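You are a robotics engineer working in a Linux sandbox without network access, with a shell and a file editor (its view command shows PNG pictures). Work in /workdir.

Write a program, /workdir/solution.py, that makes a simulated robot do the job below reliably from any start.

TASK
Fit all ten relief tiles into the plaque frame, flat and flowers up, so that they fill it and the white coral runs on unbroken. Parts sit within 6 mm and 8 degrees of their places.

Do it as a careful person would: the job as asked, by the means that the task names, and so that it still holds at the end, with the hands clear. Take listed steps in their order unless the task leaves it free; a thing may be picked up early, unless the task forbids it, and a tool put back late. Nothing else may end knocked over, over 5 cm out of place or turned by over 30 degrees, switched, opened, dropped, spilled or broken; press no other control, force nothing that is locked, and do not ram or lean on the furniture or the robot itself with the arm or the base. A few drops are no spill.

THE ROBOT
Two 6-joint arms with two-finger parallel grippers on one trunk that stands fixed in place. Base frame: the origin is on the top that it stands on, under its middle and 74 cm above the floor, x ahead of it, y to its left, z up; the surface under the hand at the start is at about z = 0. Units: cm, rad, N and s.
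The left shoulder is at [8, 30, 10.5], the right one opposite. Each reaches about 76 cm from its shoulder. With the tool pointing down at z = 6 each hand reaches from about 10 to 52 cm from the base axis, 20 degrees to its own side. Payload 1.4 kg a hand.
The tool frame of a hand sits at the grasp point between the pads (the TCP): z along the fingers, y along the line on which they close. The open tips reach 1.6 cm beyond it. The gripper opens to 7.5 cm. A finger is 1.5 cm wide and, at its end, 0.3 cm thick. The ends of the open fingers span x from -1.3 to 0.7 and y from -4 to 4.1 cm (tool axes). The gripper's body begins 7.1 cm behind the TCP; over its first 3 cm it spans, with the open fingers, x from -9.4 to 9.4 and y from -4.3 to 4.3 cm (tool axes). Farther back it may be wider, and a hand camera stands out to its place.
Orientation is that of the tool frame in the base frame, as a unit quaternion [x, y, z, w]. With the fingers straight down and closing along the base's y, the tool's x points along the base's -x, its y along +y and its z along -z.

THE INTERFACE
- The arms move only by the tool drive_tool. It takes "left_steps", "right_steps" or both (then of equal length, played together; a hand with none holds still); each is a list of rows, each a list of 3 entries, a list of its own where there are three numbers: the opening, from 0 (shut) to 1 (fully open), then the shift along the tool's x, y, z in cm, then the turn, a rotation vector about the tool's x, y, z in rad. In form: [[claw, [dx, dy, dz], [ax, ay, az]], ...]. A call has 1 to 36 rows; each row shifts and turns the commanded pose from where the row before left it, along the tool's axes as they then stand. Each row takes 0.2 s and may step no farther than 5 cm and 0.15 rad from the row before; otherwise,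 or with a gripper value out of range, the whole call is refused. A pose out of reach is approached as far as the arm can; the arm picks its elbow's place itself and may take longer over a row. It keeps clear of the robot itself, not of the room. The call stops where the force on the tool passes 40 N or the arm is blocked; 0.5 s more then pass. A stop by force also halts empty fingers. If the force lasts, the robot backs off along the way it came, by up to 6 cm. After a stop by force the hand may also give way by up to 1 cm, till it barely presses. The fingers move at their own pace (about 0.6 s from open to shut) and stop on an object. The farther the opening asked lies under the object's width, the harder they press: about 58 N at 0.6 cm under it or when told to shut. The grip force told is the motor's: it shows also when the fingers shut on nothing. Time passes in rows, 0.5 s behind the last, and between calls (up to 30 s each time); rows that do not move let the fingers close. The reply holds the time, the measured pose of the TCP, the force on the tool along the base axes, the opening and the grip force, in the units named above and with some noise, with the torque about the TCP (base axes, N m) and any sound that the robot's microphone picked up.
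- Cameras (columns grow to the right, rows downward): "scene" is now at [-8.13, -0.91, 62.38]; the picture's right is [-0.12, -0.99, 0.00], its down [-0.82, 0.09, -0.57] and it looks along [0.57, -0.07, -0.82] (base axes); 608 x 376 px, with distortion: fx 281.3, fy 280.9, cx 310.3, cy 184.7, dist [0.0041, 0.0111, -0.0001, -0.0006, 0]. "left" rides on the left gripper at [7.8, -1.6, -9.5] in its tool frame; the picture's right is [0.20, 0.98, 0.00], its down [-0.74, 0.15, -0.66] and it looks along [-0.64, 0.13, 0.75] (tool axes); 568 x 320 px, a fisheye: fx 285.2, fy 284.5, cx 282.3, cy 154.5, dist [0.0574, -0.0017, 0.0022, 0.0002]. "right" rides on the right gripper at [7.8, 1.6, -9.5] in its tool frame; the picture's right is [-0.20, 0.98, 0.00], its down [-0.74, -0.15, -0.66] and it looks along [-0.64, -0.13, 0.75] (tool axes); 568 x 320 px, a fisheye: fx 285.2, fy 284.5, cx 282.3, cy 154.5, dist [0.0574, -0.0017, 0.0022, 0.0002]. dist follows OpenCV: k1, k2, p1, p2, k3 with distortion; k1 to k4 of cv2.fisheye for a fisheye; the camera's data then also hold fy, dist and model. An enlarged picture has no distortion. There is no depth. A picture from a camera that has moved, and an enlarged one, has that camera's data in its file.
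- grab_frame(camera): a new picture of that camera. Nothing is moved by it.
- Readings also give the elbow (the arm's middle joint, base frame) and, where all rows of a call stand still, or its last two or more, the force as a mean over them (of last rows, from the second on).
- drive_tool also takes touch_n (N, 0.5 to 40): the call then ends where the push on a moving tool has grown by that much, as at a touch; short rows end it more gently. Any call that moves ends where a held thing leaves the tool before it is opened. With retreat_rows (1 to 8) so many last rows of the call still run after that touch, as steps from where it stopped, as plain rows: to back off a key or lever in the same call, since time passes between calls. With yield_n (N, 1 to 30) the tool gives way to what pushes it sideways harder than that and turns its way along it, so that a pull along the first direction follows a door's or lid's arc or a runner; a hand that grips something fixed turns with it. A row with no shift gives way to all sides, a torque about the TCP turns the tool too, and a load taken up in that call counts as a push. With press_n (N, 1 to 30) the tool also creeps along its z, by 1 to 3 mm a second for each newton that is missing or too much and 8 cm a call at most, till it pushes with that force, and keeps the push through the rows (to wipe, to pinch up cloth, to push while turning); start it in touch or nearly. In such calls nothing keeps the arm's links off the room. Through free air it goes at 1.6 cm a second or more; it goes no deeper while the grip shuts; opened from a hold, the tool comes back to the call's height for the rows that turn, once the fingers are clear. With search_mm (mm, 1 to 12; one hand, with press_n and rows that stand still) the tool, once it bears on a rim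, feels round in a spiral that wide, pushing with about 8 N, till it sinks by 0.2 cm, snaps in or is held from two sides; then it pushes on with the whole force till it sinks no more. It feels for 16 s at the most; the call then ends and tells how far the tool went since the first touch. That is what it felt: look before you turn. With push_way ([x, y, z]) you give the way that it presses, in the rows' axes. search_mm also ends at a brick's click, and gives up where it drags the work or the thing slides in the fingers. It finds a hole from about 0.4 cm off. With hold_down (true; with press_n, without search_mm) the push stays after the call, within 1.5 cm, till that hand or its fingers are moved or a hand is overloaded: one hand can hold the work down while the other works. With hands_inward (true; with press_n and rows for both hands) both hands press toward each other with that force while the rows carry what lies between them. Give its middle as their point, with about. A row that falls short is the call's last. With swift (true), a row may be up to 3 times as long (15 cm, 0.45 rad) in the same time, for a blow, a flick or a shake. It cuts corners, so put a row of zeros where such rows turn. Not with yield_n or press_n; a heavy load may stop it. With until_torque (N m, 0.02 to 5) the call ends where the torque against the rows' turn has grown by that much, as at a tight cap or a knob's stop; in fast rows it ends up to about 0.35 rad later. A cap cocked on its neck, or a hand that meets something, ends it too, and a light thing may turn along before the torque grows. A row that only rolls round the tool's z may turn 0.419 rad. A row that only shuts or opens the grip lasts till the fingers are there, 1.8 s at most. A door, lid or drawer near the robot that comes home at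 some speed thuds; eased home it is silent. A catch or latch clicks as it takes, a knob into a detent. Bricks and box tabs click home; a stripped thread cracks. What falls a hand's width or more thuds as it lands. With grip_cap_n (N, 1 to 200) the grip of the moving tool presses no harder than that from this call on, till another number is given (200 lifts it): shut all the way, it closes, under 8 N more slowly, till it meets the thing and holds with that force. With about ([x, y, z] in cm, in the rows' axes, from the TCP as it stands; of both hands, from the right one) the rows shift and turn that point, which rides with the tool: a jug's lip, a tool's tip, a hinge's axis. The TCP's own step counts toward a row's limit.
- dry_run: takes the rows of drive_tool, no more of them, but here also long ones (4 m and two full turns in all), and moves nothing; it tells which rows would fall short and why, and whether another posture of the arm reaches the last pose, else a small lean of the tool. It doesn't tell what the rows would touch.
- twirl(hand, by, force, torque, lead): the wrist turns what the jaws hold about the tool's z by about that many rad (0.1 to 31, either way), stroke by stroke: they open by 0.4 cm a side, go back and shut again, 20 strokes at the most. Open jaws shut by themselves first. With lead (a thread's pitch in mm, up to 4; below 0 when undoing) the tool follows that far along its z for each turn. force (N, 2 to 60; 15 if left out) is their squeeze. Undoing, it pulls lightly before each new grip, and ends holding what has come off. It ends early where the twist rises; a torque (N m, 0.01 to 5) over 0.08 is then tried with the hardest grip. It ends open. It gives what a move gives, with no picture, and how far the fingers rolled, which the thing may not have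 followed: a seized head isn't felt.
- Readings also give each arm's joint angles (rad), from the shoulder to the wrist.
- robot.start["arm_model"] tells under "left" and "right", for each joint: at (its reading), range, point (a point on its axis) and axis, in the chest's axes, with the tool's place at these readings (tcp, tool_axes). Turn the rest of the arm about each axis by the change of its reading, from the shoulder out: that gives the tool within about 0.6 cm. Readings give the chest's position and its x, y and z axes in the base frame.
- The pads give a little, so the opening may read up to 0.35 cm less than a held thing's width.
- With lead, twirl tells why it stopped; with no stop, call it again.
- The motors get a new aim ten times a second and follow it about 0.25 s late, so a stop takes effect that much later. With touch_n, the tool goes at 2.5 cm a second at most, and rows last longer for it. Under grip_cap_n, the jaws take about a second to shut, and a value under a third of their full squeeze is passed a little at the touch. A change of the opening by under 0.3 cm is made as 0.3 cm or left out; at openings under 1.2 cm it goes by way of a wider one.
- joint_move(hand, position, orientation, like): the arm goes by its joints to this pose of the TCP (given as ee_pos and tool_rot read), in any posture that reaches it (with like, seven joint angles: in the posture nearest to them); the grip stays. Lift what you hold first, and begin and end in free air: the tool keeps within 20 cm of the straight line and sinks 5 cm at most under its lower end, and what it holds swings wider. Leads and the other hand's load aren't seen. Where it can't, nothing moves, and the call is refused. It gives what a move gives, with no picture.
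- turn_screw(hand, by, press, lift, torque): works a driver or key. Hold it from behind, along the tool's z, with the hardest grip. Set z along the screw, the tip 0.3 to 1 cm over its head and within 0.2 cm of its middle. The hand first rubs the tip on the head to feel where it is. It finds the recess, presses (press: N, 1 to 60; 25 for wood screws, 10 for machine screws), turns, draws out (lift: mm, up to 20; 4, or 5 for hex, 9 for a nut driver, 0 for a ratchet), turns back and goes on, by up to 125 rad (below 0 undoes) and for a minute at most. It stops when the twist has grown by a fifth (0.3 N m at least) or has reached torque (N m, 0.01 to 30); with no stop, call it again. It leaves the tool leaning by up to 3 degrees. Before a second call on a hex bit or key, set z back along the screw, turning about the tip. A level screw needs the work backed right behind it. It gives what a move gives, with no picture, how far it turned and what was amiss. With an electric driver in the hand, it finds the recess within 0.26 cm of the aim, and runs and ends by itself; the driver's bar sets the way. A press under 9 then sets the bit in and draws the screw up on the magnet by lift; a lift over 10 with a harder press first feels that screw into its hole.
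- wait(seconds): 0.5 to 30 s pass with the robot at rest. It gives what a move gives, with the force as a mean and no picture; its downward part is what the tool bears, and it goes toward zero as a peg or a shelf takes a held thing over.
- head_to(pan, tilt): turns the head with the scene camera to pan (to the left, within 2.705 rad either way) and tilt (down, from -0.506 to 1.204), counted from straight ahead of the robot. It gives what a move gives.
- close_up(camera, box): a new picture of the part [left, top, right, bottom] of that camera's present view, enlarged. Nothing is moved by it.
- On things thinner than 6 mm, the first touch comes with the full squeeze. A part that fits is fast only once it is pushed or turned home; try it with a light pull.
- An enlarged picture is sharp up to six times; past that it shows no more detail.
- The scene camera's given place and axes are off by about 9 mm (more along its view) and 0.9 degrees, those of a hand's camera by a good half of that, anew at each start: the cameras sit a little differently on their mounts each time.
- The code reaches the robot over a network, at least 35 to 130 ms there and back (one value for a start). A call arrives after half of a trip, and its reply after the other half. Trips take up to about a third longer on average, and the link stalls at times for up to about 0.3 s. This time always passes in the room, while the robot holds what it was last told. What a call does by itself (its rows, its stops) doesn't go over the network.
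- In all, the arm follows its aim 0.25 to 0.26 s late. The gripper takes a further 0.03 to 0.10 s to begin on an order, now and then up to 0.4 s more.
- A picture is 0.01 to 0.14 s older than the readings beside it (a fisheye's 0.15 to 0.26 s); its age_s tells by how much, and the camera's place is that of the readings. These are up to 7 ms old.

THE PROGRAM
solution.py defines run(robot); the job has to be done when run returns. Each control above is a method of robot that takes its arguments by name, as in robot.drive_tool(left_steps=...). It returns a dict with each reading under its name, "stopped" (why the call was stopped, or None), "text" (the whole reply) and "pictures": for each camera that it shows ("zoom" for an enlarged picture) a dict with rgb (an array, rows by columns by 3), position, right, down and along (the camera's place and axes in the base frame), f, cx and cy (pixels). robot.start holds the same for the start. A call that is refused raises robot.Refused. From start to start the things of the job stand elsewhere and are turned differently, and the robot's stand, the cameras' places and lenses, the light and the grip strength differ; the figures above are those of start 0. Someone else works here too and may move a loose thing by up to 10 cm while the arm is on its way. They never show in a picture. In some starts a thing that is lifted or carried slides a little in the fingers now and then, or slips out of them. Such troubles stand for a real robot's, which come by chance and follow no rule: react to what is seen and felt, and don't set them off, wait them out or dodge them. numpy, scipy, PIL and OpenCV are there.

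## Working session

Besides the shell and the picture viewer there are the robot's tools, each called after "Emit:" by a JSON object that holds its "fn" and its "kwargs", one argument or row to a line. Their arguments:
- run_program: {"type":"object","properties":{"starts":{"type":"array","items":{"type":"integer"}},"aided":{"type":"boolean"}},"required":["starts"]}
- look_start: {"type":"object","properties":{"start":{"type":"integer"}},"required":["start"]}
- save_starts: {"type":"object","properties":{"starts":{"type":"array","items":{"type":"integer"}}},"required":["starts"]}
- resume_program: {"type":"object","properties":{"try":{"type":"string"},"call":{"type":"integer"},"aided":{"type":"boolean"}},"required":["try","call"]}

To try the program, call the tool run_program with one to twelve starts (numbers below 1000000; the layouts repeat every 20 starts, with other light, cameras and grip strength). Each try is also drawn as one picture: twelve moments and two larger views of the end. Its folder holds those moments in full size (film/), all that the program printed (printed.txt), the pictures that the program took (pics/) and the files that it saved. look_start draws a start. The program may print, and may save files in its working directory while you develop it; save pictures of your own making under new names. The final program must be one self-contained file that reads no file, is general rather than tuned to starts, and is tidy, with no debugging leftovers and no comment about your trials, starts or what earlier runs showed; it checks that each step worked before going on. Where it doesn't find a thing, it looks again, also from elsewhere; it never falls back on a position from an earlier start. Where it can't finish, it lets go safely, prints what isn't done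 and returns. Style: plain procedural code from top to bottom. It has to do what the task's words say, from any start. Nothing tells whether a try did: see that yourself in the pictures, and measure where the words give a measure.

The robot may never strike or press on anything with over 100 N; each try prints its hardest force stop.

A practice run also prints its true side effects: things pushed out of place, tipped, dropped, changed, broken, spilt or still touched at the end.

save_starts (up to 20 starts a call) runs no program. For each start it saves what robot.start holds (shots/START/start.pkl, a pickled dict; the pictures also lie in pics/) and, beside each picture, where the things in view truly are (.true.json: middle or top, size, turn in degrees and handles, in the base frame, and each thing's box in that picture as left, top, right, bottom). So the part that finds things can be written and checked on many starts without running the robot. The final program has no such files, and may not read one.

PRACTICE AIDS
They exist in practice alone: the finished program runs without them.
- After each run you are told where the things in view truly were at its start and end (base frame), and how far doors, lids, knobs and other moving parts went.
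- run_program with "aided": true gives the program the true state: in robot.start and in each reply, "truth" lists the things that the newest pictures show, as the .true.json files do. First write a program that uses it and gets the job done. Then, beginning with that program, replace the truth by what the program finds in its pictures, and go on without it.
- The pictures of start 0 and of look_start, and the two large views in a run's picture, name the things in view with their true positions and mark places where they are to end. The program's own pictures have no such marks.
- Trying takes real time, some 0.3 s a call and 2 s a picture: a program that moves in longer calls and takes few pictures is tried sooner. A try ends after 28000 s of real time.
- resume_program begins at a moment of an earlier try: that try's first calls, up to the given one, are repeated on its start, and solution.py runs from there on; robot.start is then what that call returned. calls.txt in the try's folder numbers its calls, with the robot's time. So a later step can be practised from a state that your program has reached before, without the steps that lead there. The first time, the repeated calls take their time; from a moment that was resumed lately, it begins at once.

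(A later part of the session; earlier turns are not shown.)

```bash
cd /workdir && cut -c1-220 src/a_parts.py && cat src/b_vision.py
```

```text
"""Fits ten relief tiles into the plaque frame, carrying each by its flower.

The scene camera finds the frame and the tiles. A hand camera guides the grasp and then,
seeing the held tile, the frame and the seated tiles together, guides the tile into its place.
Units are cm, rad and N; a pose is a 4 x 4 matrix in the base frame.
"""
from contextlib import suppress
from operator import itemgetter

import cv2
import numpy as np
from numpy.linalg import inv, norm
from scipy.optimize import linprog
from scipy.spatial.transform import Rotation


class Trouble(Exception):
    """A step did not work out."""


first, second = itemgetter(0), itemgetter(1)


# ---------------------------------------------------------------- geometry

def pose(turn=(0, 0, 0), at=(0, 0, 0)):
    matrix = np.eye(4)
    matrix[:3, :3] = Rotation.from_rotvec(turn).as_matrix()
    matrix[:3, 3] = at
    return matrix


def up(height):
    return pose(at=(0, 0, height))


def planar(offset):
    return pose((0, 0, offset[2]), (offset[0], offset[1], 0))


def apply(matrix, points):
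    return np.asarray(points) @ matrix[:3, :3].T + matrix[:3, 3]


def difference(start, end):
    """The shift and the rotation vector that lead from one pose to another."""
    turn = Rotation.from_matrix(end[:3, :3] @ start[:3, :3].T).as_rotvec()
    return np.r_[end[:3, 3] - start[:3, 3], turn]


def distance(start, end, lever):
    """How far apart two poses are, with the turn counted at the end of a lever."""
    return norm(difference(start, end) * (1, 1, 1, lever, lever, lever))


def nudge(matrix, change):
    moved = pose(change[3:]) @ matrix
    moved[:3, 3] = matrix[:3, 3] + change[:3]
    return moved


def heading(matrix):
    return np.arctan2(matrix[1, 0], matrix[0, 0])


def flat(corners, height=0.0):
    return np.c_[corners, np.full(len(corners), height)]


def rectangle(half):
    return np.array([(-1, -1), (1, -1), (1, 1), (-1, 1)]) * half


def trace(corners, step, channel):
    """Edge points along a polygon: each a place, the direction of its side and the channel that shows it."""
    points = []
    for a, b in zip(corners, np.roll(corners, -1, 0)):
        length = norm(b - a)
        for s in np.linspace(0.15, length - 0.15, max(int(length / step), 3)):
            points.append(np.r_[a + (b - a) * s / length, (b - a) / length, channel])
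    return np.array(points)


# ---------------------------------------------------------------- the parts

# Outlines of the tiles in the finished picture, about the middle of the frame's opening.
OUTLINES = [np.array(corners) for corners in (
    [(1.173, -8.414), (7.870, -8.414), (6.585, -1.268), (3.739, -1.089), (0.539, -5.417)],
    [(-12.414, 0.681), (-8.687, 1.354), (-5.887, 8.414), (-12.414, 8.414)],
    [(0.423, -5.284), (3.596, -0.993), (0.993, 2.560), (-0.703, 2.757), (-4.782, -1.494), (-4.446, -2.315)],
    [(8.044, -8.414), (12.414, -8.414), (12.414, -0.295), (9.035, 0.321), (6.751, -1.222)],
    [(-4.747, -1.209), (-0.805, 2.900), (-4.624, 8.414), (-5.702, 8.414), (-8.513, 1.328)],
    [(-8.463, -8.414), (0.997, -8.414), (0.371, -5.454), (-4.483, -2.494)],
    [(9.081, 0.487), (12.414, -0.120), (12.414, 8.414), (7.132, 8.414)],
    [(-12.414, -8.414), (-8.670, -8.414), (-4.608, -2.373), (-5.096, -1.181), (-8.618, 1.192), (-12.414, 0.506)],
    [(-0.610, 2.919), (1.054, 2.726), (5.859, 8.414), (-4.415, 8.414)],
    [(3.754, -0.918), (6.627, -1.098), (8.914, 0.447), (6.955, 8.414), (6.084, 8.414), (1.175, 2.603)],
)]
# What lies across each side of each tile.
RIM = -1
NEIGHBOURS = [
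    [RIM, 3, 9, 2, 5], [7, 4, RIM, RIM], [0, 9, 8, 4, 7, 5], [RIM, RIM, 6, 9, 0], [2, 8, RIM, 1, 7],
    [RIM, 0, 2, 7], [3, RIM, RIM, 9], [RIM, 5, 2, 4, 1, RIM], [2, 9, RIM, 4], [0, 3, 6, RIM, 8, 2],
]
ORDER = [1, 7, 5, 4, 8, 2, 0, 9, 6, 3]
THICKNESS = 0.8
PLAY = 0.08
OPENING = np.array([12.5, 8.5])
RIM_WIDTH = 2.0
RIM_HEIGHT = 2.3
RIM_ABOVE_FACES = 0.25
# The colour channels that tell the tiles, the coral and the wood apart, and turquoise from deep blue.
BLUE, DIM, WARM, WOOD, TURQUOISE = range(5)

# A tile's own origin is on its face, under the flower, which stands at its centroid.
MOMENTS = [cv2.moments(outline.astype(np.float32)) for outline in OUTLINES]
HOMES = [np.array([m["m10"], m["m01"], 0]) / m["m00"] for m in MOMENTS]
SHAPES = [flat(outline) - home for outline, home in zip(OUTLINES, HOMES)]
EDGES = [trace(shape, 0.15, BLUE) for shape in SHAPES]
FLOWER = np.array([(1.55 * np.cos(a), 1.55 * np.sin(a), z) for a in np.arange(12) * np.pi / 6 for z in (0, 2.0)])

# The frame's origin is in the middle of its opening, level with the faces of the seated tiles.
INNER_EDGE = trace(flat(rectangle(OPENING + 0.02)[::-1], RIM_ABOVE_FACES), 0.2, WARM)
OUTER_EDGE = trace(flat(rectangle(OPENING + RIM_WIDTH + 0.06), RIM_ABOVE_FACES), 0.4, WARM)
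FLOOR_EDGE = trace(flat(rectangle(OPENING + 0.07)[::-1], -THICKNESS), 0.2, WOOD)
TILE_AT_WALL = [np.argmax([cv2.pointPolygonTest(outline.astype(np.float32), tuple(point), True) for outline in OUTLINES])
                for point in INNER_EDGE[:, :2]]

# What is known of the robot and of the work.
readings = {}    # the newest reply of the robot
command = {}     # hand -> pose that it was last told
jaws = {}        # hand -> opening that it was last told
mount = {}       # hand -> pose of its camera in the tool frame
fingertip = {}   # hand -> point between the front corners of the fingertips, in the tool frame
plaque = {}      # camera -> pose of the frame as that camera last saw it
coral = {}       # tile -> edge points of the coral on its face
loose = {}       # tile -> pose where it lies
seated = {}      # tile -> (x, y, turn) off its place in the frame
failed = []      # tool poses at which the tile in work has given trouble


def in_frame(tile, offset):
    return planar(HOMES[tile] + offset)


def contacts(tile):
    """For both ends of each side: the neighbour, the gap, and how either one's offset narrows it."""
    outline = OUTLINES[tile]
    for other, a, b in zip(NEIGHBOURS[tile], outline, np.roll(outline, -1, 0)):
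        nx, ny = np.array([b[1] - a[1], a[0] - b[0]]) / norm(b - a)
        for x, y in (a, b):
            own, theirs = (np.array([nx, ny, ny * (x - HOMES[k][0]) - nx * (y - HOMES[k][1])]) for k in (tile, other))
            yield other, PLAY if other == RIM else 2 * PLAY, own, theirs


def free_room(tile):
    """Rows and gaps such that gaps - rows @ offset is the clearance of a tile to what is there now."""
    rows, gaps = [], []
    for other, gap, own, theirs in contacts(tile):
        if other == RIM or other in seated:
            rows.append(own)
            gaps.append(gap + (0 if other == RIM else theirs @ seated[other]))
    return np.reshape(rows, (-1, 3)), np.array(gaps)


def maximise(gains, rows, gaps, limits):
    """The x within its limits and with rows @ x <= gaps that gains most, kept small where it is free."""
    limits = np.r_[limits, limits]
    cost = np.r_[-gains, gains] + 0.006 / limits
    x = linprog(cost, np.c_[rows, -rows], gaps, bounds=np.c_[0 * limits, limits]).x
    return x[:len(gains)] - x[len(gains):]


def best_entry(tile):
    """The offset at which a tile goes in with most clearance, and that clearance."""
    rows, gaps = free_room(tile)
    rows = np.c_[rows, np.ones(len(rows))]
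    x = maximise(np.array([0, 0, 0, 1]), rows, np.maximum(gaps, -0.25), [0.45, 0.45, 0.03, 0.3])
    return x[:3], x[3]


def resting_offsets():
    """Where to leave each tile, within its play, so that the later ones find most room."""
    rows, gaps = [], []
    for tile in ORDER:
        for other, gap, own, theirs in contacts(tile):
            for entering in (0, 1):
                if not entering or other == RIM or ORDER.index(other) < ORDER.index(tile):
                    row = np.zeros((3, 10, 3))    # offsets at rest, offsets on entry, clearances
                    row[entering, tile] = own
                    row[0, other] -= theirs * (other != RIM)
                    row[2, tile, 0] = entering
                    rows.append(row.ravel())
                    gaps.append(gap)
    gains = np.r_[np.zeros(60), [1, 0, 0] * 10]
    limits = [0.25, 0.25, 0.02] * 10 + [0.45, 0.45, 0.03] * 10 + [0.27] * 30
    return maximise(gains, np.array(rows), gaps, limits)[:30].reshape(10, 3)


RESTS = resting_offsets()


# ---------------------------------------------------------------- reading pictures

def make_view(picture):
    """A picture with its camera's pose, its colour channels and a mask of what is hidden."""
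    camera = np.eye(4)
    camera[:3, :3] = Rotation.from_matrix(np.c_[picture["right"], picture["down"], picture["along"]]).as_matrix()
    camera[:3, 3] = picture["position"]
    red, green, blue = cv2.GaussianBlur(picture["rgb"].astype(np.float32), (0, 0), 0.6).transpose(2, 0, 1)
    warm = np.maximum(red - blue, 0)
    channels = np.dstack([(green + blue) / 2 - red, (255 - red) / 2, warm, 200 * warm / (red + blue + 20),
                          100 * (green - blue) / (green + blue + 20)])
    return {"pose": camera, "f": picture["f"], "centre": np.array([picture["cx"], picture["cy"]]),
            "channels": channels, "hidden": np.zeros(red.shape, np.uint8)}


def with_inset(wide, close):
    """A wide picture enlarged by half, with a close picture from the same camera set into it."""
    side, f = int(1.5 * len(wide["rgb"])), 1.5 * wide["f"]
    rgb = np.zeros((side, side, 3), np.uint8)
    for picture in (wide, close):
        scale = f / picture["f"]
        warp = np.c_[scale * np.eye(2), side / 2 - scale * np.array([picture["cx"], picture["cy"]])]
        cv2.warpAffine(picture["rgb"], warp, (side, side), rgb, cv2.INTER_CUBIC, cv2.BORDER_TRANSPARENT)
    return dict(wide, rgb=rgb, f=f, cx=side / 2, cy=side / 2)


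def project(view, points):
    local = apply(inv(view["pose"]), points)
    return view["centre"] + view["f"] * local[..., :2] / np.maximum(local[..., 2:], 0.5)


def sample(view, pixels):
    """The channels at some rows of pixels, and which of those pixels are not hidden."""
    x, y = np.moveaxis(pixels.astype(np.float32), -1, 0)
    hidden = cv2.remap(view["hidden"], x, y, cv2.INTER_NEAREST, borderValue=1)
    return cv2.remap(view["channels"], x, y, cv2.INTER_LINEAR, borderMode=cv2.BORDER_REPLICATE), hidden == 0


def grid(xs, ys, height=0.0):
    x, y = np.meshgrid(xs, ys)
    return np.stack([x, y, np.full(x.shape, height)], -1)


def covered(view, bodies):
    """The view with the outlines of some convex bodies marked as hidden."""
    hidden = view["hidden"].copy()
    for points in bodies:
        corners = np.clip(project(view, points), -9000, 9000).astype(np.int32)
        cv2.fillConvexPoly(hidden, cv2.convexHull(corners), 1)
    return dict(view, hidden=hidden)


def slab(tile, where):
    """The corners of a tile's body, with a small margin."""
    face = SHAPES[tile] * 1.04
    return apply(where, np.r_[face, face - (0, 0, THICKNESS)])


def seated_slabs(frame):
    return [slab(tile, frame @ in_frame(tile, offset)) for tile, offset in seated.items()]


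def stencil(corners, turn, half, density=5):
    """A polygon, turned and drawn at so many pixels to the centimetre."""
    image = np.zeros((2 * half + 1,) * 2, np.float32)
    pixels = apply(planar((0, 0, turn)), flat(corners[:, :2]))[:, :2] * density + half
    return cv2.fillPoly(image, [np.round(pixels * 16).astype(np.int32)], 1, shift=4)


def in_sight(view, where, edges):
    """Those of a body's edge points that the view shows."""
    return edges[sample(view, project(view, apply(where, edges[None, :, :3])))[1][0]] if len(edges) else edges


def edge_pixels(view, where, edges):
    """Where a body's edge points are in the picture, and their outward normals there."""
    pixels = project(view, apply(where, edges[:, :3]))
    along = project(view, apply(where, edges[:, :3] + 0.01 * edges[:, 3:6])) - pixels
    return pixels, np.c_[-along[:, 1], along[:, 0]] / (norm(along, axis=1)[:, None] + 1e-9)


def find_edges(view, where, edges, reach):
    """Near each edge point: the pixel at which its channel falls off outward, the normal, and if there is one."""
    pixels, normals = edge_pixels(view, where, edges)
    steps = np.arange(-reach - 1.5, reach + 1.6, 0.5)
    channels, shown = sample(view, pixels[:, None] + steps[None, :, None] * normals[:, None])
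    each = np.arange(len(edges))
    profile = np.where(shown, channels[each, :, edges[:, 6].astype(int)], np.nan)
    fall = np.nan_to_num(profile[:, :-4] - profile[:, 4:]) * (profile[:, :-4] > 12)
    peak = (fall[:, 1:-1] >= fall[:, :-2]) & (fall[:, 1:-1] > fall[:, 2:]) & (fall[:, 1:-1] > 12)
    best = (np.minimum(fall[:, 1:-1], 35) * peak * (1 - 0.5 * abs(steps[3:-3]) / reach)).argmax(1)
    before, top, after = (fall[each, best + i] for i in range(3))
    offset = steps[best + 3] + 0.25 * np.clip((before - after) / (before - 2 * top + after - 1e-6), -1, 1)
    return pixels + offset[:, None] * normals, normals, peak[each, best]


def fit_edges(view, start, parts, spread, reaches):
    """Moves a body, and tiles that lie on it, till their edges match the picture.

    A part is (edge points, place on the body or None). Returns the body's pose, the parts'
    places, and for each part how well each of its points matches, from 0 to 1.
    """
    body, moves = start, np.zeros((len(parts), 3))
    places = np.array([np.zeros(3) if place is None else place for _, place in parts])
    stiffness = np.diag(1 / np.square(np.r_[spread, [0.04, 0.04, 0.01] * len(parts)]))
    scales = [view["f"] / np.median(apply(inv(view["pose"]) @ start @ planar(place), edges[:, :3])[:, 2].clip(8))
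              for (edges, _), place in zip(parts, places)]
    for reach in reaches:
        spans = np.clip(reach * np.array(scales), 2, 90)
        found = [find_edges(view, body @ planar(place), edges, span)
                 for (edges, _), place, span in zip(parts, places + moves, spans)]
        for tightness in (3, 4, 5, 6):
            widths = np.maximum(spans / tightness, 0.55)
            system, matches = stiffness.copy(), []
            pull = stiffness @ np.r_[difference(start, body), moves.ravel()]
            for i, ((edges, place), (pixels, normals, seen)) in enumerate(zip(parts, found)):
                where = body @ planar(places[i] + moves[i])
                points = apply(where, edges[:, :3])
                local = apply(inv(view["pose"]), points)
                depth = np.maximum(local[:, 2], 0.5)
                miss = np.sum((project(view, points) - pixels) * normals, 1)
                slope = np.c_[normals, -np.sum(normals * local[:, :2], 1) / depth] @ view["pose"][:3, :3].T
                slope *= view["f"] / depth[:, None]
                rows = np.zeros((len(points), len(pull)))
                rows[:, :6] = np.c_[slope, np.cross(points - body[:3, 3], slope)]
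                if place is not None:
                    spin = np.cross(points - where[:3, 3], slope) @ body[:3, 2]
                    rows[:, 6 + 3 * i:9 + 3 * i] = np.c_[slope @ body[:3, :2], spin]
< truncated lines 331-392 >
...ing alone at that pose: blue round its outline, or a face of the wrong shade."""
    pixels, normals = edge_pixels(view, where, EDGES[tile])
    channels, shown = sample(view, np.array([pixels + width * normals for width in (-6, 5, 10, 15)]))
    blue = shown & (channels[..., BLUE] > 16)
    # The glaze goes from deep blue at the foot of the picture to turquoise at its top.
    shade = channels[0, :, TURQUOISE] - (HOMES[tile][1] + EDGES[tile][:, 1] - 3.5)
    wrong_shade = 0.06 * max(abs(np.median(shade[blue[0]])) - 5, 0) if blue[0].any() else 1
    return wrong_shade + min(3 * blue[1:].sum() / max(shown[1:].sum(), 1), 0.25)


def refit(view, tile, guess, alone):
    """The best of several fits near a guess: (share matched, pose). A tile that lies alone has no blue round it."""
    sight = guess[:3, 3] - view["pose"][:3, 3]
    fits = [fit_tile(view, tile, pose(at=farther * sight) @ guess, reaches=reaches)
            for farther in (0, -0.12, 0.12) for reaches in (REACHES, REACHES[2:])]
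    return max(((share - (alone and doubt(view, tile, where)), where) for where, share in fits), key=first)


def learn_coral(view, tile, where):
    """Adds the borders of the coral to a tile's edges, if this view shows more of them than any before."""
    steps = np.arange(-140, 141) / 20
    points = grid(steps, steps)
    channels, shown = sample(covered(view, [apply(where, FLOWER)]), project(view, apply(where, points)))
    face = cv2.erode(stencil(SHAPES[tile], 0, 140, 20) * shown, np.ones((9, 9))) > 0
    dim = cv2.GaussianBlur(channels[..., DIM], (0, 0), 1)
    borders = np.nonzero(face & (cv2.Canny(dim.astype(np.uint8), 30, 40, L2gradient=True) > 0))
    rise_y, rise_x = (slope[borders] for slope in np.gradient(dim))
    ways = flat(np.c_[rise_y, -rise_x] / np.hypot(rise_x, rise_y)[:, None])
    edges = np.c_[points[borders], ways, np.full(len(ways), DIM)]
    edges = edges[np.random.default_rng(0).permutation(len(edges))[::4]]
    if len(edges) > len(coral.get(tile, ())):
        coral[tile] = edges


def lies_plausibly(where):
    return -1.5 < where[2, 3] < 8 and where[2, 2] > 0.65


def near_opening(frame, points, margin):
    return (abs(apply(inv(frame), points)[..., :2]) < OPENING + margin).all(-1)


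def clearest(view, tiles, plane, span, frame):
    """The loose tile that fits best within span of a plane's origin: (share matched, tile, pose)."""
    patterns = []
    for tile in tiles:
        for turn in np.radians(np.arange(0, 360, 8)):
            face = stencil(SHAPES[tile], turn, 35)
            patterns.append((tile, turn, cv2.circle(2 * face - cv2.dilate(face, np.ones((7, 7))), (35, 35), 7, 0, -1)))
    best = (0.0, None, None)
    leans = [pose(lean) for lean in ((0.3, 0, 0), (-0.3, 0, 0), (0, 0.3, 0), (0, -0.3, 0))]
    for change in [up(0), up(2.5), up(-2.5)] + leans:
        for tile, guess in best_matches(view, lambda channels: signs(channels[..., BLUE] - 16),
                                        [plane @ change], span, patterns, 8):
            where, _ = fit_tile(view, tile, guess, (3, 3, 1.5, 0.2, 0.2, 1))
            where, share = fit_tile(view, tile, where, reaches=(0.3, 0.15, 0.1))
            shown = len(in_sight(view, where, EDGES[tile])) / len(EDGES[tile])
            share = share * np.sqrt(shown) - doubt(view, tile, where)
            if share > best[0] and lies_plausibly(where) and not (seated and near_opening(frame, where[:3, 3], 0)):
                best = (share, tile, where)
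        if best[0] > 0.75:
            break
    return best


def identify(view, plane, span, frame):
    """Yields (share matched, tile, pose) for the loose tiles within span of a plane's origin, the clearest first."""
    view = covered(view, seated_slabs(frame))
    tiles = [tile for tile in ORDER if tile not in seated]
    while tiles:
        share, tile, where = clearest(view, tiles, plane, span, frame)
        if share < 0.45:
            break
        yield share, tile, where
        tiles.remove(tile)
        view = covered(view, [slab(tile, where)])


def edge_pattern(tile, turn):
    """What edge_field gives for a tile: its outline and coral, a busy flower, and a plain face between them."""
    edges = tile_edges(tile)
    column, row = np.round(5 * apply(planar((0, 0, turn)), edges[:, :3])[:, :2] + 35).astype(int).T
    doubled = 2 * (np.arctan2(edges[:, 4], edges[:, 3]) + turn)
    pattern = np.zeros((71, 71, 3), np.float32)
    np.add.at(pattern, (row, column), flat(-np.c_[np.cos(doubled), np.sin(doubled)]) / len(edges))
    plain = cv2.circle(stencil(SHAPES[tile], turn, 35), (35, 35), 11, 0, -1)
    plain[row, column] = 0
    plain = cv2.erode(plain, np.ones((3, 3)))
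    pattern[..., 2] = cv2.circle(-0.5 * plain / max(plain.sum(), 50), (35, 35), 5, 0.003, -1)
    return pattern


def likeness(view, tile, where):
    """How well the view fits a tile at that pose, with a flower in its middle that is neither blue nor wood."""
    steps = np.arange(-35, 36) / 5
    channels, shown = sample(view, project(view, apply(where, grid(steps, steps))))
    flower = (shown & (channels[..., BLUE] < 10) & (channels[..., WARM] < 30))[31:40, 31:40].mean()
    return flower * np.sum(edge_field(channels) * shown[..., None] * edge_pattern(tile, 0))


def pick_out(view, tile, guess, span, depths):
    """Finds a tile whose coral is known, also where it lies aslant on others: (share matched, pose)."""
    patterns = [(tile, turn, edge_pattern(tile, turn)) for turn in np.radians(np.arange(0, 360, 8))]
    sight = guess[:3, 3] - view["pose"][:3, 3]
    leans = [lean for lean in 0.18 * grid(range(-3, 4), range(-3, 4)).reshape(-1, 3) if norm(lean) < 0.58]
    planes = [pose(lean, guess[:3, 3] + depth * sight / norm(sight)) for lean in leans for depth in depths]
    fits = []
    for _, where in [(tile, guess)] + best_matches(view, edge_field, planes, span, patterns, 30):
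        where, _ = fit_tile(view, tile, where, (1, 1, 1, 0.15, 0.15, 0.2), (0.4, 0.3, 0.2, 0.15))
        where, share = fit_tile(view, tile, where, reaches=(0.2, 0.15, 0.1))
        fits.append((share * likeness(view, tile, where) * lies_plausibly(where), share, where))
    score, share, where = max(fits, key=first)
    return share * (score > 0.24), where


# ---------------------------------------------------------------- seeing the frame

def plaque_parts(view, frame, offsets):
    """The edges of the rim and of the seated tiles that the view should show."""
    tiles = {tile: frame @ in_frame(tile, offset) for tile, offset in offsets.items()}
    view = covered(view, [apply(where, FLOWER) for where in tiles.values()])
    eye = apply(inv(frame), view["pose"][:3, 3])
    inner, outer, floor = (np.cross(eye - edges[:, :3], edges[:, 3:6])[:, 2] > 0
                           for edges in (INNER_EDGE, OUTER_EDGE, FLOOR_EDGE))
    # A bare wall that faces the camera shows wood down to the floor; elsewhere the wood ends at its top.
    inner &= np.isin(TILE_AT_WALL, list(offsets), invert=True)
    rim = np.r_[in_sight(view, frame, np.r_[INNER_EDGE[~inner], OUTER_EDGE[~outer]]),
                in_sight(covered(view, seated_slabs(frame)), frame, FLOOR_EDGE[floor])]
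    parts = {RIM: (rim, None)}
    for tile, where in tiles.items():
        parts[tile] = (in_sight(view, where, tile_edges(tile)), HOMES[tile] + offsets[tile])
    return {name: part for name, part in parts.items() if len(part[0]) > 15}


def fit_plaque(view, frame, offsets, rough=False):
    """The share of the edges that match, the frame's pose, and each seated tile's (offset, share, points in view)."""
    for reaches in ((5, 4, 3), (2.5, 1.8, 1.2), (0.9, 0.7), (0.55, 0.4), (0.25, 0.15, 0.1))[0 if rough else 3:]:
        parts = plaque_parts(view, frame, offsets)
        if RIM not in parts:
            return 0.0, frame, {}
        inner = (abs(parts[RIM][0][:, :2]) < OPENING + 1).all(1)
        if reaches[0] > 1 and inner.any():
            parts = {RIM: (np.c_[parts[RIM][0][inner, :6], np.full(inner.sum(), WOOD)], None)}
        frame, places, matches = fit_edges(view, frame, list(parts.values()), (1.5, 1.5, 1, 0.06, 0.06, 0.06), reaches)
    tiles = {name: (place - HOMES[name], match.mean(), len(match))
             for name, place, match in zip(parts, places, matches) if name != RIM}
    every = np.concatenate(matches)
    return (matches[0][inner].sum() + every.sum()) / max(inner.sum() + len(every), 200), frame, tiles


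def refit_nudged(view, frame, tiles):
    """Fits the frame again after looking round their places for the seated tiles that match badly."""
    offsets = dict(seated)
    for tile, (edges, _) in plaque_parts(view, frame, seated).items():
        if tile in tiles and tiles[tile][1] < 0.6 and len(edges) > 60:
            fits = [fit_edges(view, frame, [(edges, HOMES[tile] + shift)], [0.001] * 6, (0.25, 0.15, 0.1))
                    for shift in grid((-0.3, 0, 0.3), (-0.3, 0, 0.3)).reshape(-1, 3)]
            _, (place,), (match,) = max(fits, key=lambda fit: fit[2][0].mean())
            if match.mean() > tiles[tile][1] + 0.08:
                offsets[tile] = place - HOMES[tile]
    return fit_plaque(view, frame, offsets)


def frame_guesses(view, middle, span):
    """Likely poses of the frame: a band of wood round a rectangle that is not of wood."""
    patterns = []
    for turn in np.radians(np.arange(-180, 0, 5)):
        outer, inner, core = (stencil(rectangle(OPENING + margin), turn, 90) for margin in (1.6, 0, -3))
        patterns.append((None, turn, (outer - inner) - 2 * (inner - core)))
    matches = best_matches(view, lambda channels: signs(channels[..., WARM] - 30), [pose(at=middle)], span, patterns, 3)
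    return [where for _, where in matches]


def follow_plaque(view, camera, guess=None):
    """Finds the frame and the seated tiles, starting at a guess or where the frame was last seen.

    Returns the view with the flowers hidden of those tiles that it shows well.
    """
    last = plaque.get(camera, plaque["scene"]) if guess is None else guess
    best = fit_plaque(view, last, seated)
    if best[0] < 0.65:
        seeds = [last] + frame_guesses(view, last[:3, 3], 14)
        random = np.random.default_rng(0)
        seeds += [nudge(seed, random.normal(0, (1, 1, 0.8, 0.04, 0.04, 0.03))) for seed in seeds[:2] * 10]
        for i, seed in enumerate(seeds):
            best = max(best, fit_plaque(view, seed, seated, True), key=first)
            if best[0] > 0.65 - 0.008 * i:
                break
    for _ in range(2):
        if any(match < 0.6 for _, match, _ in best[2].values()):
            best = max(best, refit_nudged(view, *best[1:]), key=first)
    share, where, tiles = best
    if share < 0.45 or where[2, 2] < 0.97:
        raise Trouble("the frame is not where it was expected")
    plaque[camera] = where
    for tile, (offset, match, points) in tiles.items():
        if match > 0.5 and points > 0.4 * len(tile_edges(tile)):
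            seated[tile] = offset
    return covered(view, [apply(where @ in_frame(tile, offset), FLOWER * (0.8, 0.8, 1))
                          for tile, (offset, match, _) in tiles.items() if match > 0.6])


def lie_in_frame(camera, tile, where):
    """A tile's offset from its place, and the heights of its corners above the seated faces."""
    local = inv(plaque[camera]) @ where
    return np.r_[local[:2, 3], heading(local)] - HOMES[tile], apply(local, SHAPES[tile])[:, 2]


def lies_home(view, camera, tile, guess):
    """Tells whether the view shows the tile flat in its place, and the pose at which it shows it."""
    where, share = fit_tile(view, tile, guess, (0.5, 0.5, 0.5, 0.1, 0.1, 0.1), (0.3, 0.2, 0.15, 0.1))
    if share < 0.4:
        return False, guess
    # The distance to a tile is only known to about a hundredth.
    sight = where[:3, 3] - view["pose"][:3, 3]
    farther = np.clip(lie_in_frame(camera, tile, where)[1].mean() / -sight[2], -0.012, 0.012)
    offset, heights = lie_in_frame(camera, tile, pose(at=farther * sight) @ where)
    level = np.ptp(heights) < 0.5 and abs(heights.mean()) < 0.3
    return level and norm(offset[:2]) < 0.55 and abs(offset[2]) < 0.1, where


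def judge(view, hand, tile, guess):
    """Notes a tile as seated if a hand's view shows it flat in its place, and as loose if not."""
    home, loose[tile] = lies_home(view, hand, tile, guess)
    if home:
        seated.setdefault(tile, lie_in_frame(hand, tile, loose.pop(tile))[0])
    else:
        seated.pop(tile, None)


def even_ground(view):
    """Points of the work surface and how far each is from any edge, thing or change of colour."""
    points = grid(np.arange(2, 60, 0.5), np.arange(-55, 55, 0.5), 0.5)
    channels, shown = sample(view, project(view, points))
    shade = np.log(cv2.GaussianBlur(265 - 2 * channels[..., DIM], (0, 0), 0.8))
    even = shown & (cv2.morphologyEx(shade, cv2.MORPH_GRADIENT, np.ones((3, 3))) < 0.12) & (channels[..., WARM] > 18)
    even &= ~near_opening(plaque["scene"], points, RIM_WIDTH)
    return points, 0.5 * cv2.distanceTransform(np.pad(even, 1).astype(np.uint8), cv2.DIST_L2, 5)[1:-1, 1:-1]


# ---------------------------------------------------------------- seeing the hand

FINGERTIP = np.array([0.5, 0, 1.7])


def hand_bodies(hand, gap):
    """The two fingers and the gripper's body as convex bodies in the tool frame."""
    finger = np.array([(0.15, -0.1, 0.15), (0.15, 0.45, 0.15), (-1.2, -0.1, 0.15), (-1.2, 0.5, 0.15),
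                       (0.7, -0.15, -7), (0.7, 2.3, -7), (-6.5, -0.15, -7), (-6.5, 3.9, -7)]) + (0, gap / 2, 0)
    body = np.array([(x, y, z) for x in (0, -9.9) for y in (-4.6, 4.6) for z in (-7.5, -12)])
    return [points + fingertip[hand] for points in (finger, finger * (1, -1, 1), body)]


def measure_fingertips(view, gap):
    """The point between the dark fingertips from a view in the tool frame, or None if they do not stand out."""
    system, sides = [], []
    for y in (-gap / 2 - 0.15, gap / 2 + 0.15):
        curtain = grid(np.arange(-1.6, 1.6, 0.01) + y, np.arange(-1, 4, 0.01))[..., [2, 0, 1]]
        dim = sample(view, project(view, curtain))[0][..., DIM]
        dark = dim > 0.6 * np.percentile(dim[:30], 90) + 0.4 * np.median(dim)
        _, labels = cv2.connectedComponents(dark.astype(np.uint8))
        if not labels[0].any():
            return None
        finger = labels == np.bincount(labels[0][labels[0] > 0]).argmax()
        end = np.nonzero(finger.any(1))[0].max()
        across = np.nonzero(finger[max(end - 10, 0)])[0]
        if len(across) > 45 or end > 490:
            return None
        way = curtain[end, int(across.mean())] - view["pose"][:3, 3]
        off_ray = np.eye(3) - np.outer(way, way) / (way @ way)
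        system.append(off_ray)
        sides.append(off_ray @ (view["pose"][:3, 3] - (0, y, 0)))
    point, residue = np.linalg.lstsq(np.vstack(system), np.concatenate(sides), rcond=None)[:2]
    return point if residue[0] < 0.012 and norm(point - FINGERTIP) < 2.5 else None
```

```bash
cd /workdir && sed -n 125,200p src/b_vision.py; cat src/c_arm.py src/d_plan.py
```

```text
                slope *= view["f"] / depth[:, None]
                rows = np.zeros((len(points), len(pull)))
                rows[:, :6] = np.c_[slope, np.cross(points - body[:3, 3], slope)]
                if place is not None:
                    spin = np.cross(points - where[:3, 3], slope) @ body[:3, 2]
                    rows[:, 6 + 3 * i:9 + 3 * i] = np.c_[slope @ body[:3, :2], spin]
                # The coral's branches lie too close together to be told apart from far off.
                usable = seen & ((edges[:, 6] != DIM) | (reach < 0.35))
                weights = usable / np.square(2 * widths[i] * (1 + np.square(miss / widths[i])))
                system += rows.T @ (rows * weights[:, None])
                pull += rows.T @ (weights * miss)
                matches.append(seen * np.exp(-np.square(miss / np.maximum(0.05 * view["f"] / depth, 1))))
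            step = -np.linalg.solve(system, pull)
            body, moves = nudge(body, step[:6]), moves + step[6:].reshape(-1, 3)
    return body, places + moves, matches


def signs(channel):
    """Plus and minus one, with thin lines closed over."""
    return cv2.morphologyEx(np.where(channel > 0, 1, -1).astype(np.float32), cv2.MORPH_CLOSE, np.ones((3, 3)))[..., None]


def edge_field(channels):
    """Per pixel, the colour edge's doubled direction as a vector, and its strength from 0 to 1."""
    dy, dx = np.gradient(channels[..., [BLUE, DIM]], axis=(0, 1))
    field = np.stack([dx * dx - dy * dy, 2 * dx * dy, dx * dx + dy * dy], -1).sum(2)
    return cv2.GaussianBlur(field / (field[..., 2:] + 12), (0, 0), 0.7)


def best_matches(view, feature, planes, span, patterns, count):
    """Slides patterns over a feature of the picture laid flat on some planes; returns (name, pose) of the best."""
    half = len(patterns[0][2]) // 2
    steps = np.arange(-int(5 * span) - half, int(5 * span) + half + 1) / 5
    scored = []
    for plane in planes:
        channels, shown = sample(view, project(view, apply(plane, grid(steps, steps))))
        image = feature(channels) * shown[..., None]
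        for name, turn, pattern in patterns:
            _, score, _, (column, row) = cv2.minMaxLoc(cv2.matchTemplate(image, pattern, cv2.TM_CCORR))
            where = plane @ planar((steps[column + half], steps[row + half], turn))
            scored.append((score / abs(pattern).sum(), name, where))
    best = []
    for _, name, where in sorted(scored, key=first, reverse=True):
        if len(best) < count and all(same != name or distance(other, where, 6) > 2 for same, other in best):
            best.append((name, where))
    return best


# ---------------------------------------------------------------- seeing tiles

REACHES = (0.9, 0.6, 0.4, 0.25, 0.15, 0.1)


def tile_edges(tile):
    return np.r_[EDGES[tile], coral[tile]] if tile in coral else EDGES[tile]


def fit_tile(view, tile, guess, spread=(2, 2, 1, 0.15, 0.15, 0.5), reaches=REACHES):
    """A tile's pose near a guess, and the share of its edges that match there."""
    edges = in_sight(covered(view, [apply(guess, FLOWER)]), guess, tile_edges(tile))
    if len(edges) < 0.3 * len(tile_edges(tile)):
        return guess, 0.0
    where, _, matches = fit_edges(view, guess, [(edges, None)], spread, reaches)
    return where, matches[0].sum() / max(len(edges), 0.5 * len(tile_edges(tile)))


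def doubt(view, tile, where):
    """What speaks against a tile lying alone at that pose: blue round its outline, or a face of the wrong shade."""
    pixels, normals = edge_pixels(view, where, EDGES[tile])
    channels, shown = sample(view, np.array([pixels + width * normals for width in (-6, 5, 10, 15)]))
    blue = shown & (channels[..., BLUE] > 16)
    # The glaze goes from deep blue at the foot of the picture to turquoise at its top.
    shade = channels[0, :, TURQUOISE] - (HOMES[tile][1] + EDGES[tile][:, 1] - 3.5)
    wrong_shade = 0.06 * max(abs(np.median(shade[blue[0]])) - 5, 0) if blue[0].any() else 1
    return wrong_shade + min(3 * blue[1:].sum() / max(shown[1:].sum(), 1), 0.25)



# ---------------------------------------------------------------- the arms

SIDE = {"left": 1, "right": -1}
OTHER = {"left": "right", "right": "left"}
DOWN = pose((0, np.pi, 0))
WRIST_TO_TCP = np.array([4.4, 0, 16.63])
UPPER_ARM, FOREARM = 26.4, np.hypot(24.5, 6)
RELEASED, OPEN = 0.5, 0.62


def tool_pose(hand, joints):
    yaw, shoulder, elbow, pitch, swing, roll = joints
    return (pose((0, 0, yaw), (6, 30 * SIDE[hand], 10.5)) @ pose((0, shoulder, 0), (2, 0, 0))
            @ pose((0, elbow - np.pi / 2, 0), (0, 0, UPPER_ARM)) @ pose((0, pitch - np.pi / 2, 0), (24.5, 0, 6))
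            @ pose((swing, 0, 0), (0, 0, -7.4)) @ pose((0, 0, roll)) @ DOWN @ pose(at=WRIST_TO_TCP))


def joint_angles(hand, tools):
    """The six joint angles for one or many tool poses, and how much reach is left."""
    axes = tools[..., :3, :3]
    wrist = tools[..., :3, 3] - axes @ WRIST_TO_TCP - (6, 30 * SIDE[hand], 10.5)
    yaw = np.arctan2(wrist[..., 1], wrist[..., 0])
    cos, sin = np.cos(yaw)[..., None], np.sin(yaw)[..., None]
    outward, sideways = cos * axes[..., 0, :] + sin * axes[..., 1, :], cos * axes[..., 1, :] - sin * axes[..., 0, :]
    lean = np.arctan2(-outward[..., 2], -axes[..., 2, 2])
    out, high = np.hypot(wrist[..., 0], wrist[..., 1]) - 2 + 7.4 * np.sin(lean), wrist[..., 2] + 7.4 * np.cos(lean)
    bend = np.arccos(np.clip((out ** 2 + high ** 2 - UPPER_ARM ** 2 - FOREARM ** 2) / (2 * UPPER_ARM * FOREARM), -1, 1))
    shoulder = np.arctan2(out, high) - np.arctan2(FOREARM * np.sin(bend), UPPER_ARM + FOREARM * np.cos(bend))
    elbow = bend + np.arctan2(6, 24.5)
    joints = (yaw, shoulder, elbow, lean + np.pi - shoulder - elbow,
              np.arcsin(np.clip(sideways[..., 2], -1, 1)), np.arctan2(-sideways[..., 0], sideways[..., 1]))
    return np.stack(joints, -1), UPPER_ARM + FOREARM - np.hypot(out, high)


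def strain(hand, tools, ground):
    """Near 0 for easy tool poses; 1 and more at a joint's end, near the robot itself or near the ground."""
    joints, reach = joint_angles(hand, tools)
    neck, lens, corner, other_corner = (tools[..., :3, :] @ point for point in (
        (-4.4, 0, -9, 1), (7.8, -1.6 * SIDE[hand], -9.5, 1), (-9.4, 4.3, -7.1, 1), (-9.4, -4.3, -7.1, 1)))
    base = (6, 30 * SIDE[hand])
    margins = np.array([
        (reach - 0.6) / 0.9, (3.05 - joints[..., 2]) / 0.08, (1.53 - abs(joints[..., 3])) / 0.06,
        (2.05 - abs(joints[..., 5])) / 0.09, norm(neck[..., :2] - base, axis=-1) - 14,
        norm(lens[..., :2] - base, axis=-1) - 8, norm(tools[..., :2, 3], axis=-1) - 13,
        norm(lens[..., :2], axis=-1) - 7, norm(corner[..., :2], axis=-1) - 6, norm(other_corner[..., :2], axis=-1) - 6,
        (np.minimum(lens[..., 2] - 2.3, np.minimum(corner[..., 2], other_corner[..., 2])) - ground - 2.4) / 0.6])
    return np.where(margins > 0, np.exp(-abs(margins)), 1 - 3 * margins).sum(0)


def raised(hand, tool, height):
    """The tool pose that much higher, leaning outward and drawn in as far as the arm needs."""
    yaw = joint_angles(hand, tool)[0][0]
    cos, sin = np.cos(yaw), np.sin(yaw)
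    ways = np.array([(lean, back) for lean in np.arange(0, 0.41, 0.05) for back in (-3, 0, 2, 4, 7)])
    options = np.array([nudge(tool, np.array([-back * cos, -back * sin, height, lean * sin, -lean * cos, 0]))
                        for lean, back in ways])
    return options[np.argmin(strain(hand, options, tool[2, 3] - 2) + 2.5 * ways[:, 0] + 0.1 * abs(ways[:, 1]))]


def drawn_up(tool, height):
    """The tool pose moved upward within the plane between its fingers."""
    across = tool[:3, 1]
    return pose(at=height * (np.array([0, 0, 1]) - across[2] * across)) @ tool


def measured(hand):
    return pose(Rotation.from_quat(readings[hand + "_tool_rot"]).as_rotvec(), readings[hand + "_ee_pos"])


def drive(robot, hand, path, **options):
    """Leads the tool through the poses; returns why it was stopped, or None."""
    for start in range(0, len(path), 36):
        rows = []
        for target in path[start:start + 36]:
            step = difference(np.eye(4), inv(command[hand]) @ target)
            rows.append([jaws[hand], step[:3].tolist(), step[3:].tolist()])
            command[hand] = target
        readings.update(robot.drive_tool(**{hand + "_steps": rows}, **options))
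        if readings["stopped"] or distance(command[hand], measured(hand), 20) > 2.3:
            command[hand] = measured(hand)
            return readings["stopped"] or "the arm fell short"
    return None


def eased(length):
    """Shares of a way that start and end gently, for a way that is so many full steps long."""
    count = int(1.6 * length) + 1
    return (1 - np.cos(np.pi * np.arange(1, count + 1) / count)) / 2


def line(start, end, step=1.5):
    change = difference(start, end)
    return [nudge(start, share * change) for share in eased(max(norm(change[:3]) / step, norm(change[3:]) / 0.1))]


def arc(hand, start, end):
    """A way between two poses by the joints, on which the tool's height changes evenly."""
    a, b = joint_angles(hand, start)[0], joint_angles(hand, end)[0]
    rest_a, rest_b = difference(tool_pose(hand, a), start), difference(tool_pose(hand, b), end)
    for length in range(1, 200):
        path = []
        for share in eased(length):
            path.append(nudge(tool_pose(hand, a + share * (b - a)), rest_a + share * (rest_b - rest_a)))
            path[-1][2, 3] = start[2, 3] + share * (end[2, 3] - start[2, 3])
        if all(norm(step[:3]) < 4.5 and norm(step[3:]) < 0.14 for step in map(difference, [start] + path, path)):
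            break
    return path


def move(robot, hand, path, **options):
    reason = drive(robot, hand, path + path[-1:], **options)
    if reason:
        raise Trouble(reason)


def steer(robot, hand, goal, tolerance):
    """Takes the tool to a goal in free air, correcting it by its readings; returns how it trails its command."""
    boost = np.array([0.06, 0.06, 0.06, 0.002, 0.002, 0.002])
    aim = planned = nudge(command[hand], difference(measured(hand), goal))
    for _ in range(6):
        if joint_angles(hand, aim)[1] < 0.1:
            raise Trouble("the arm does not reach that far")
        move(robot, hand, line(command[hand], aim))
        error = difference(measured(hand), goal)
        aim = nudge(aim, error + np.clip(error, -boost, boost))
        if norm(error * (1, 1, 0.5, 4, 4, 4)) < tolerance or distance(planned, aim, 10) > 1.3:
            break
    return difference(measured(hand), command[hand])


def lower(robot, hand):
    """Lowers the tool till it stops twice at one height, as the joints' friction can feel like a touch."""
    before = np.inf
    for _ in range(6):
        start = command[hand]
        drive(robot, hand, line(start, up(-4) @ start, 0.5), touch_n=4)
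        height = measured(hand)[2, 3]
        command[hand] = up(height - start[2, 3]) @ start
        if height > before - 0.3:
            break
        before = height


def set_jaws(robot, hand, opening):
    jaws[hand] = opening
    drive(robot, hand, [command[hand]] * (7 if opening == 0 else 3), grip_cap_n=28)


def holds_flower(hand):
    return jaws[hand] == 0 and 2.1 < readings[hand + "_finger_gap"] < 3.4


def rise(robot, hand):
    """Lifts the hand, with what it holds, above everything on the table."""
    if command[hand][2, 3] < 9.5:
        drive(robot, hand, line(command[hand], raised(hand, command[hand], 10.5 - command[hand][2, 3])))


def park(robot, hand):
    """Swings the arm out behind the shoulder, where it hides nothing and is in nothing's way."""
    goal = tool_pose(hand, (2.3 * SIDE[hand], 0.55, 1.15, 1.25, 0, 0))
    if distance(command[hand], goal, 1) > 2:
        rise(robot, hand)
        drive(robot, hand, arc(hand, command[hand], goal))


def enlarge(robot, camera, box):
    return robot.close_up(camera=camera, box=[int(side) for side in box])["pictures"]["zoom"]


def hand_picture(robot, hand, whole):
    """The whole of what a hand's camera sees, or the square in its middle."""
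    height, width = robot.start["pictures"][hand]["rgb"].shape[:2]
    margin = 0 if whole else (width - height) / 2
    return enlarge(robot, hand, (margin, 0, width - margin, height))


def look(robot, hand):
    """The hand camera's view, placed by the tool's reading, with the gripper blanked out."""
    view = make_view(with_inset(hand_picture(robot, hand, True), hand_picture(robot, hand, False)))
    view["pose"] = measured(hand) @ mount[hand]
    return covered(view, [apply(measured(hand), body) for body in hand_bodies(hand, readings[hand + "_finger_gap"])])


def calibrate(robot, hand):
    """Finds where the hand's camera sees the fingertips, with the table behind them averaged out."""
    park(robot, OTHER[hand])
    pictures = []
    for yaw, roll in ((0.2, 0), (-0.1, 0.7), (-0.4, -0.7), (-0.7, 0), (-1, 0.7), (-1, -0.7), (-0.4, 1.4), (0, -1.4)):
        goal = tool_pose(hand, (yaw * SIDE[hand], 0.1, 1.7, 1.35, 0, roll))
        drive(robot, hand, arc(hand, command[hand], goal) + [goal] * 2)
        pictures.append(hand_picture(robot, hand, False))
        view = make_view(dict(pictures[-1], rgb=np.mean([picture["rgb"] for picture in pictures], 0)))
        view["pose"] = mount[hand] = inv(measured(hand)) @ view["pose"]
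        point = measure_fingertips(view, readings[hand + "_finger_gap"])
        if point is not None:
            fingertip[hand] = point
            if len(pictures) >= 4:
                break


# ---------------------------------------------------------------- choosing a grasp

HOLDS = np.array([(turn, lean) for turn in np.radians(np.arange(0, 360, 10)) for lean in np.arange(-0.36, 0.73, 0.09)])
CLEAR_OF_FLOWER = 3.0


def grasps(hand):
    """Tool poses about a tile that pinch its flower with the fingertips just above the face."""
    pad = fingertip[hand] + (-0.8, 0, -0.6)
    return np.array([pose((0, 0, turn), (0, 0, 0.4 + 0.6 * np.cos(lean) + max(0.8 * np.sin(lean), -0.25 * np.sin(lean))))
                     @ pose((0, -lean, 0)) @ DOWN @ pose(at=-pad) for turn, lean in HOLDS])


def grasp_costs(hand, where, options):
    """How hard each grasp is on a tile that lies there, and on the way up from it."""
    tools = where[..., None, :, :] @ options
    ground = where[..., 2, 3, None]
    return np.maximum(strain(hand, tools, ground), strain(hand, up(CLEAR_OF_FLOWER) @ tools, ground))


def seating_costs(hand, tile, options):
    """How hard it is to seat the tile with each grasp, and how little of the frame is then in view."""
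    frame = plaque.get(hand, plaque["scene"])
    where = frame @ in_frame(tile, 0)
    sides = np.linspace(flat(rectangle(OPENING)), np.roll(flat(rectangle(OPENING)), 1, 0), 12)
    corners = np.concatenate([apply(frame, sides), np.ones((12, 4, 1))], -1)
    local = np.einsum("gij,psj->gpsi", inv(where @ options @ mount[hand]), corners)
    across, down = (local[..., i] / np.maximum(local[..., 2], 0.1) for i in (0, 1))
    seen = (np.maximum(abs(across), abs(down)) < 1.55) & (abs(across) > 0.3 + 0.9 * down) & (down < 0.45)
    third_side = np.sort(seen.sum(1), 1)[:, 1]
    return 2.5 * grasp_costs(hand, where, options) + (abs(HOLDS[:, 1]) / 0.3) ** 3 + 0.5 * np.exp(-third_side / 2)


def choose(tile, hands, spots, near=None):
    """The easiest way on for a tile: (cost, hand, grasp, pose to set it down at or None for its place).

    With spots (x, y, free radius) it may be set down there first, for another grasp or the other hand.
    """
    options = {hand: grasps(hand) for hand in SIDE}
    seating = {hand: seating_costs(hand, tile, options[hand]) for hand in SIDE}
    stops = np.array([pose((0, 0, turn), (x, y, 1.3)) for x, y, _ in spots for turn in np.arange(12) * np.pi / 6])
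    if len(spots):
        onward = np.full(len(stops), np.inf)
        for hand in SIDE:
            best = np.argsort(seating[hand])[:60]
            onward = np.minimum(onward, (1.5 * grasp_costs(hand, stops, options[hand][best]) + seating[hand][best]).min(1))
        onward += 1 + np.repeat([np.exp((5.5 - radius) / 1.2) for _, _, radius in spots], 12)
    plans = []
    for hand in hands:
        tools = loose[tile] @ options[hand]
        picking = grasp_costs(hand, loose[tile], options[hand]) + 0.4 * HOLDS[:, 1] ** 2 + 4 * tools[:, 2, 1] ** 2
        picking += sum(0.3 * np.exp(-2.5 * norm((tools - tool)[:, :3, :3], axis=(1, 2)) ** 2) for tool in failed)
        if near is not None:
            picking += 0.5 * norm((tools - near)[:, :3, :3], axis=(1, 2))
        best = np.argmin(picking + seating[hand])
        plans.append((picking[best] + seating[hand][best], hand, options[hand][best], None))
        if len(spots):
            best = np.argsort(picking)[:25]
            costs = picking[best] + 1.5 * grasp_costs(hand, stops, options[hand][best]) + onward[:, None]
            stop, grasp = np.unravel_index(np.argmin(costs), costs.shape)
            plans.append((costs[stop, grasp], hand, options[hand][best[grasp]], stops[stop]))
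    return min(plans, key=first)
```

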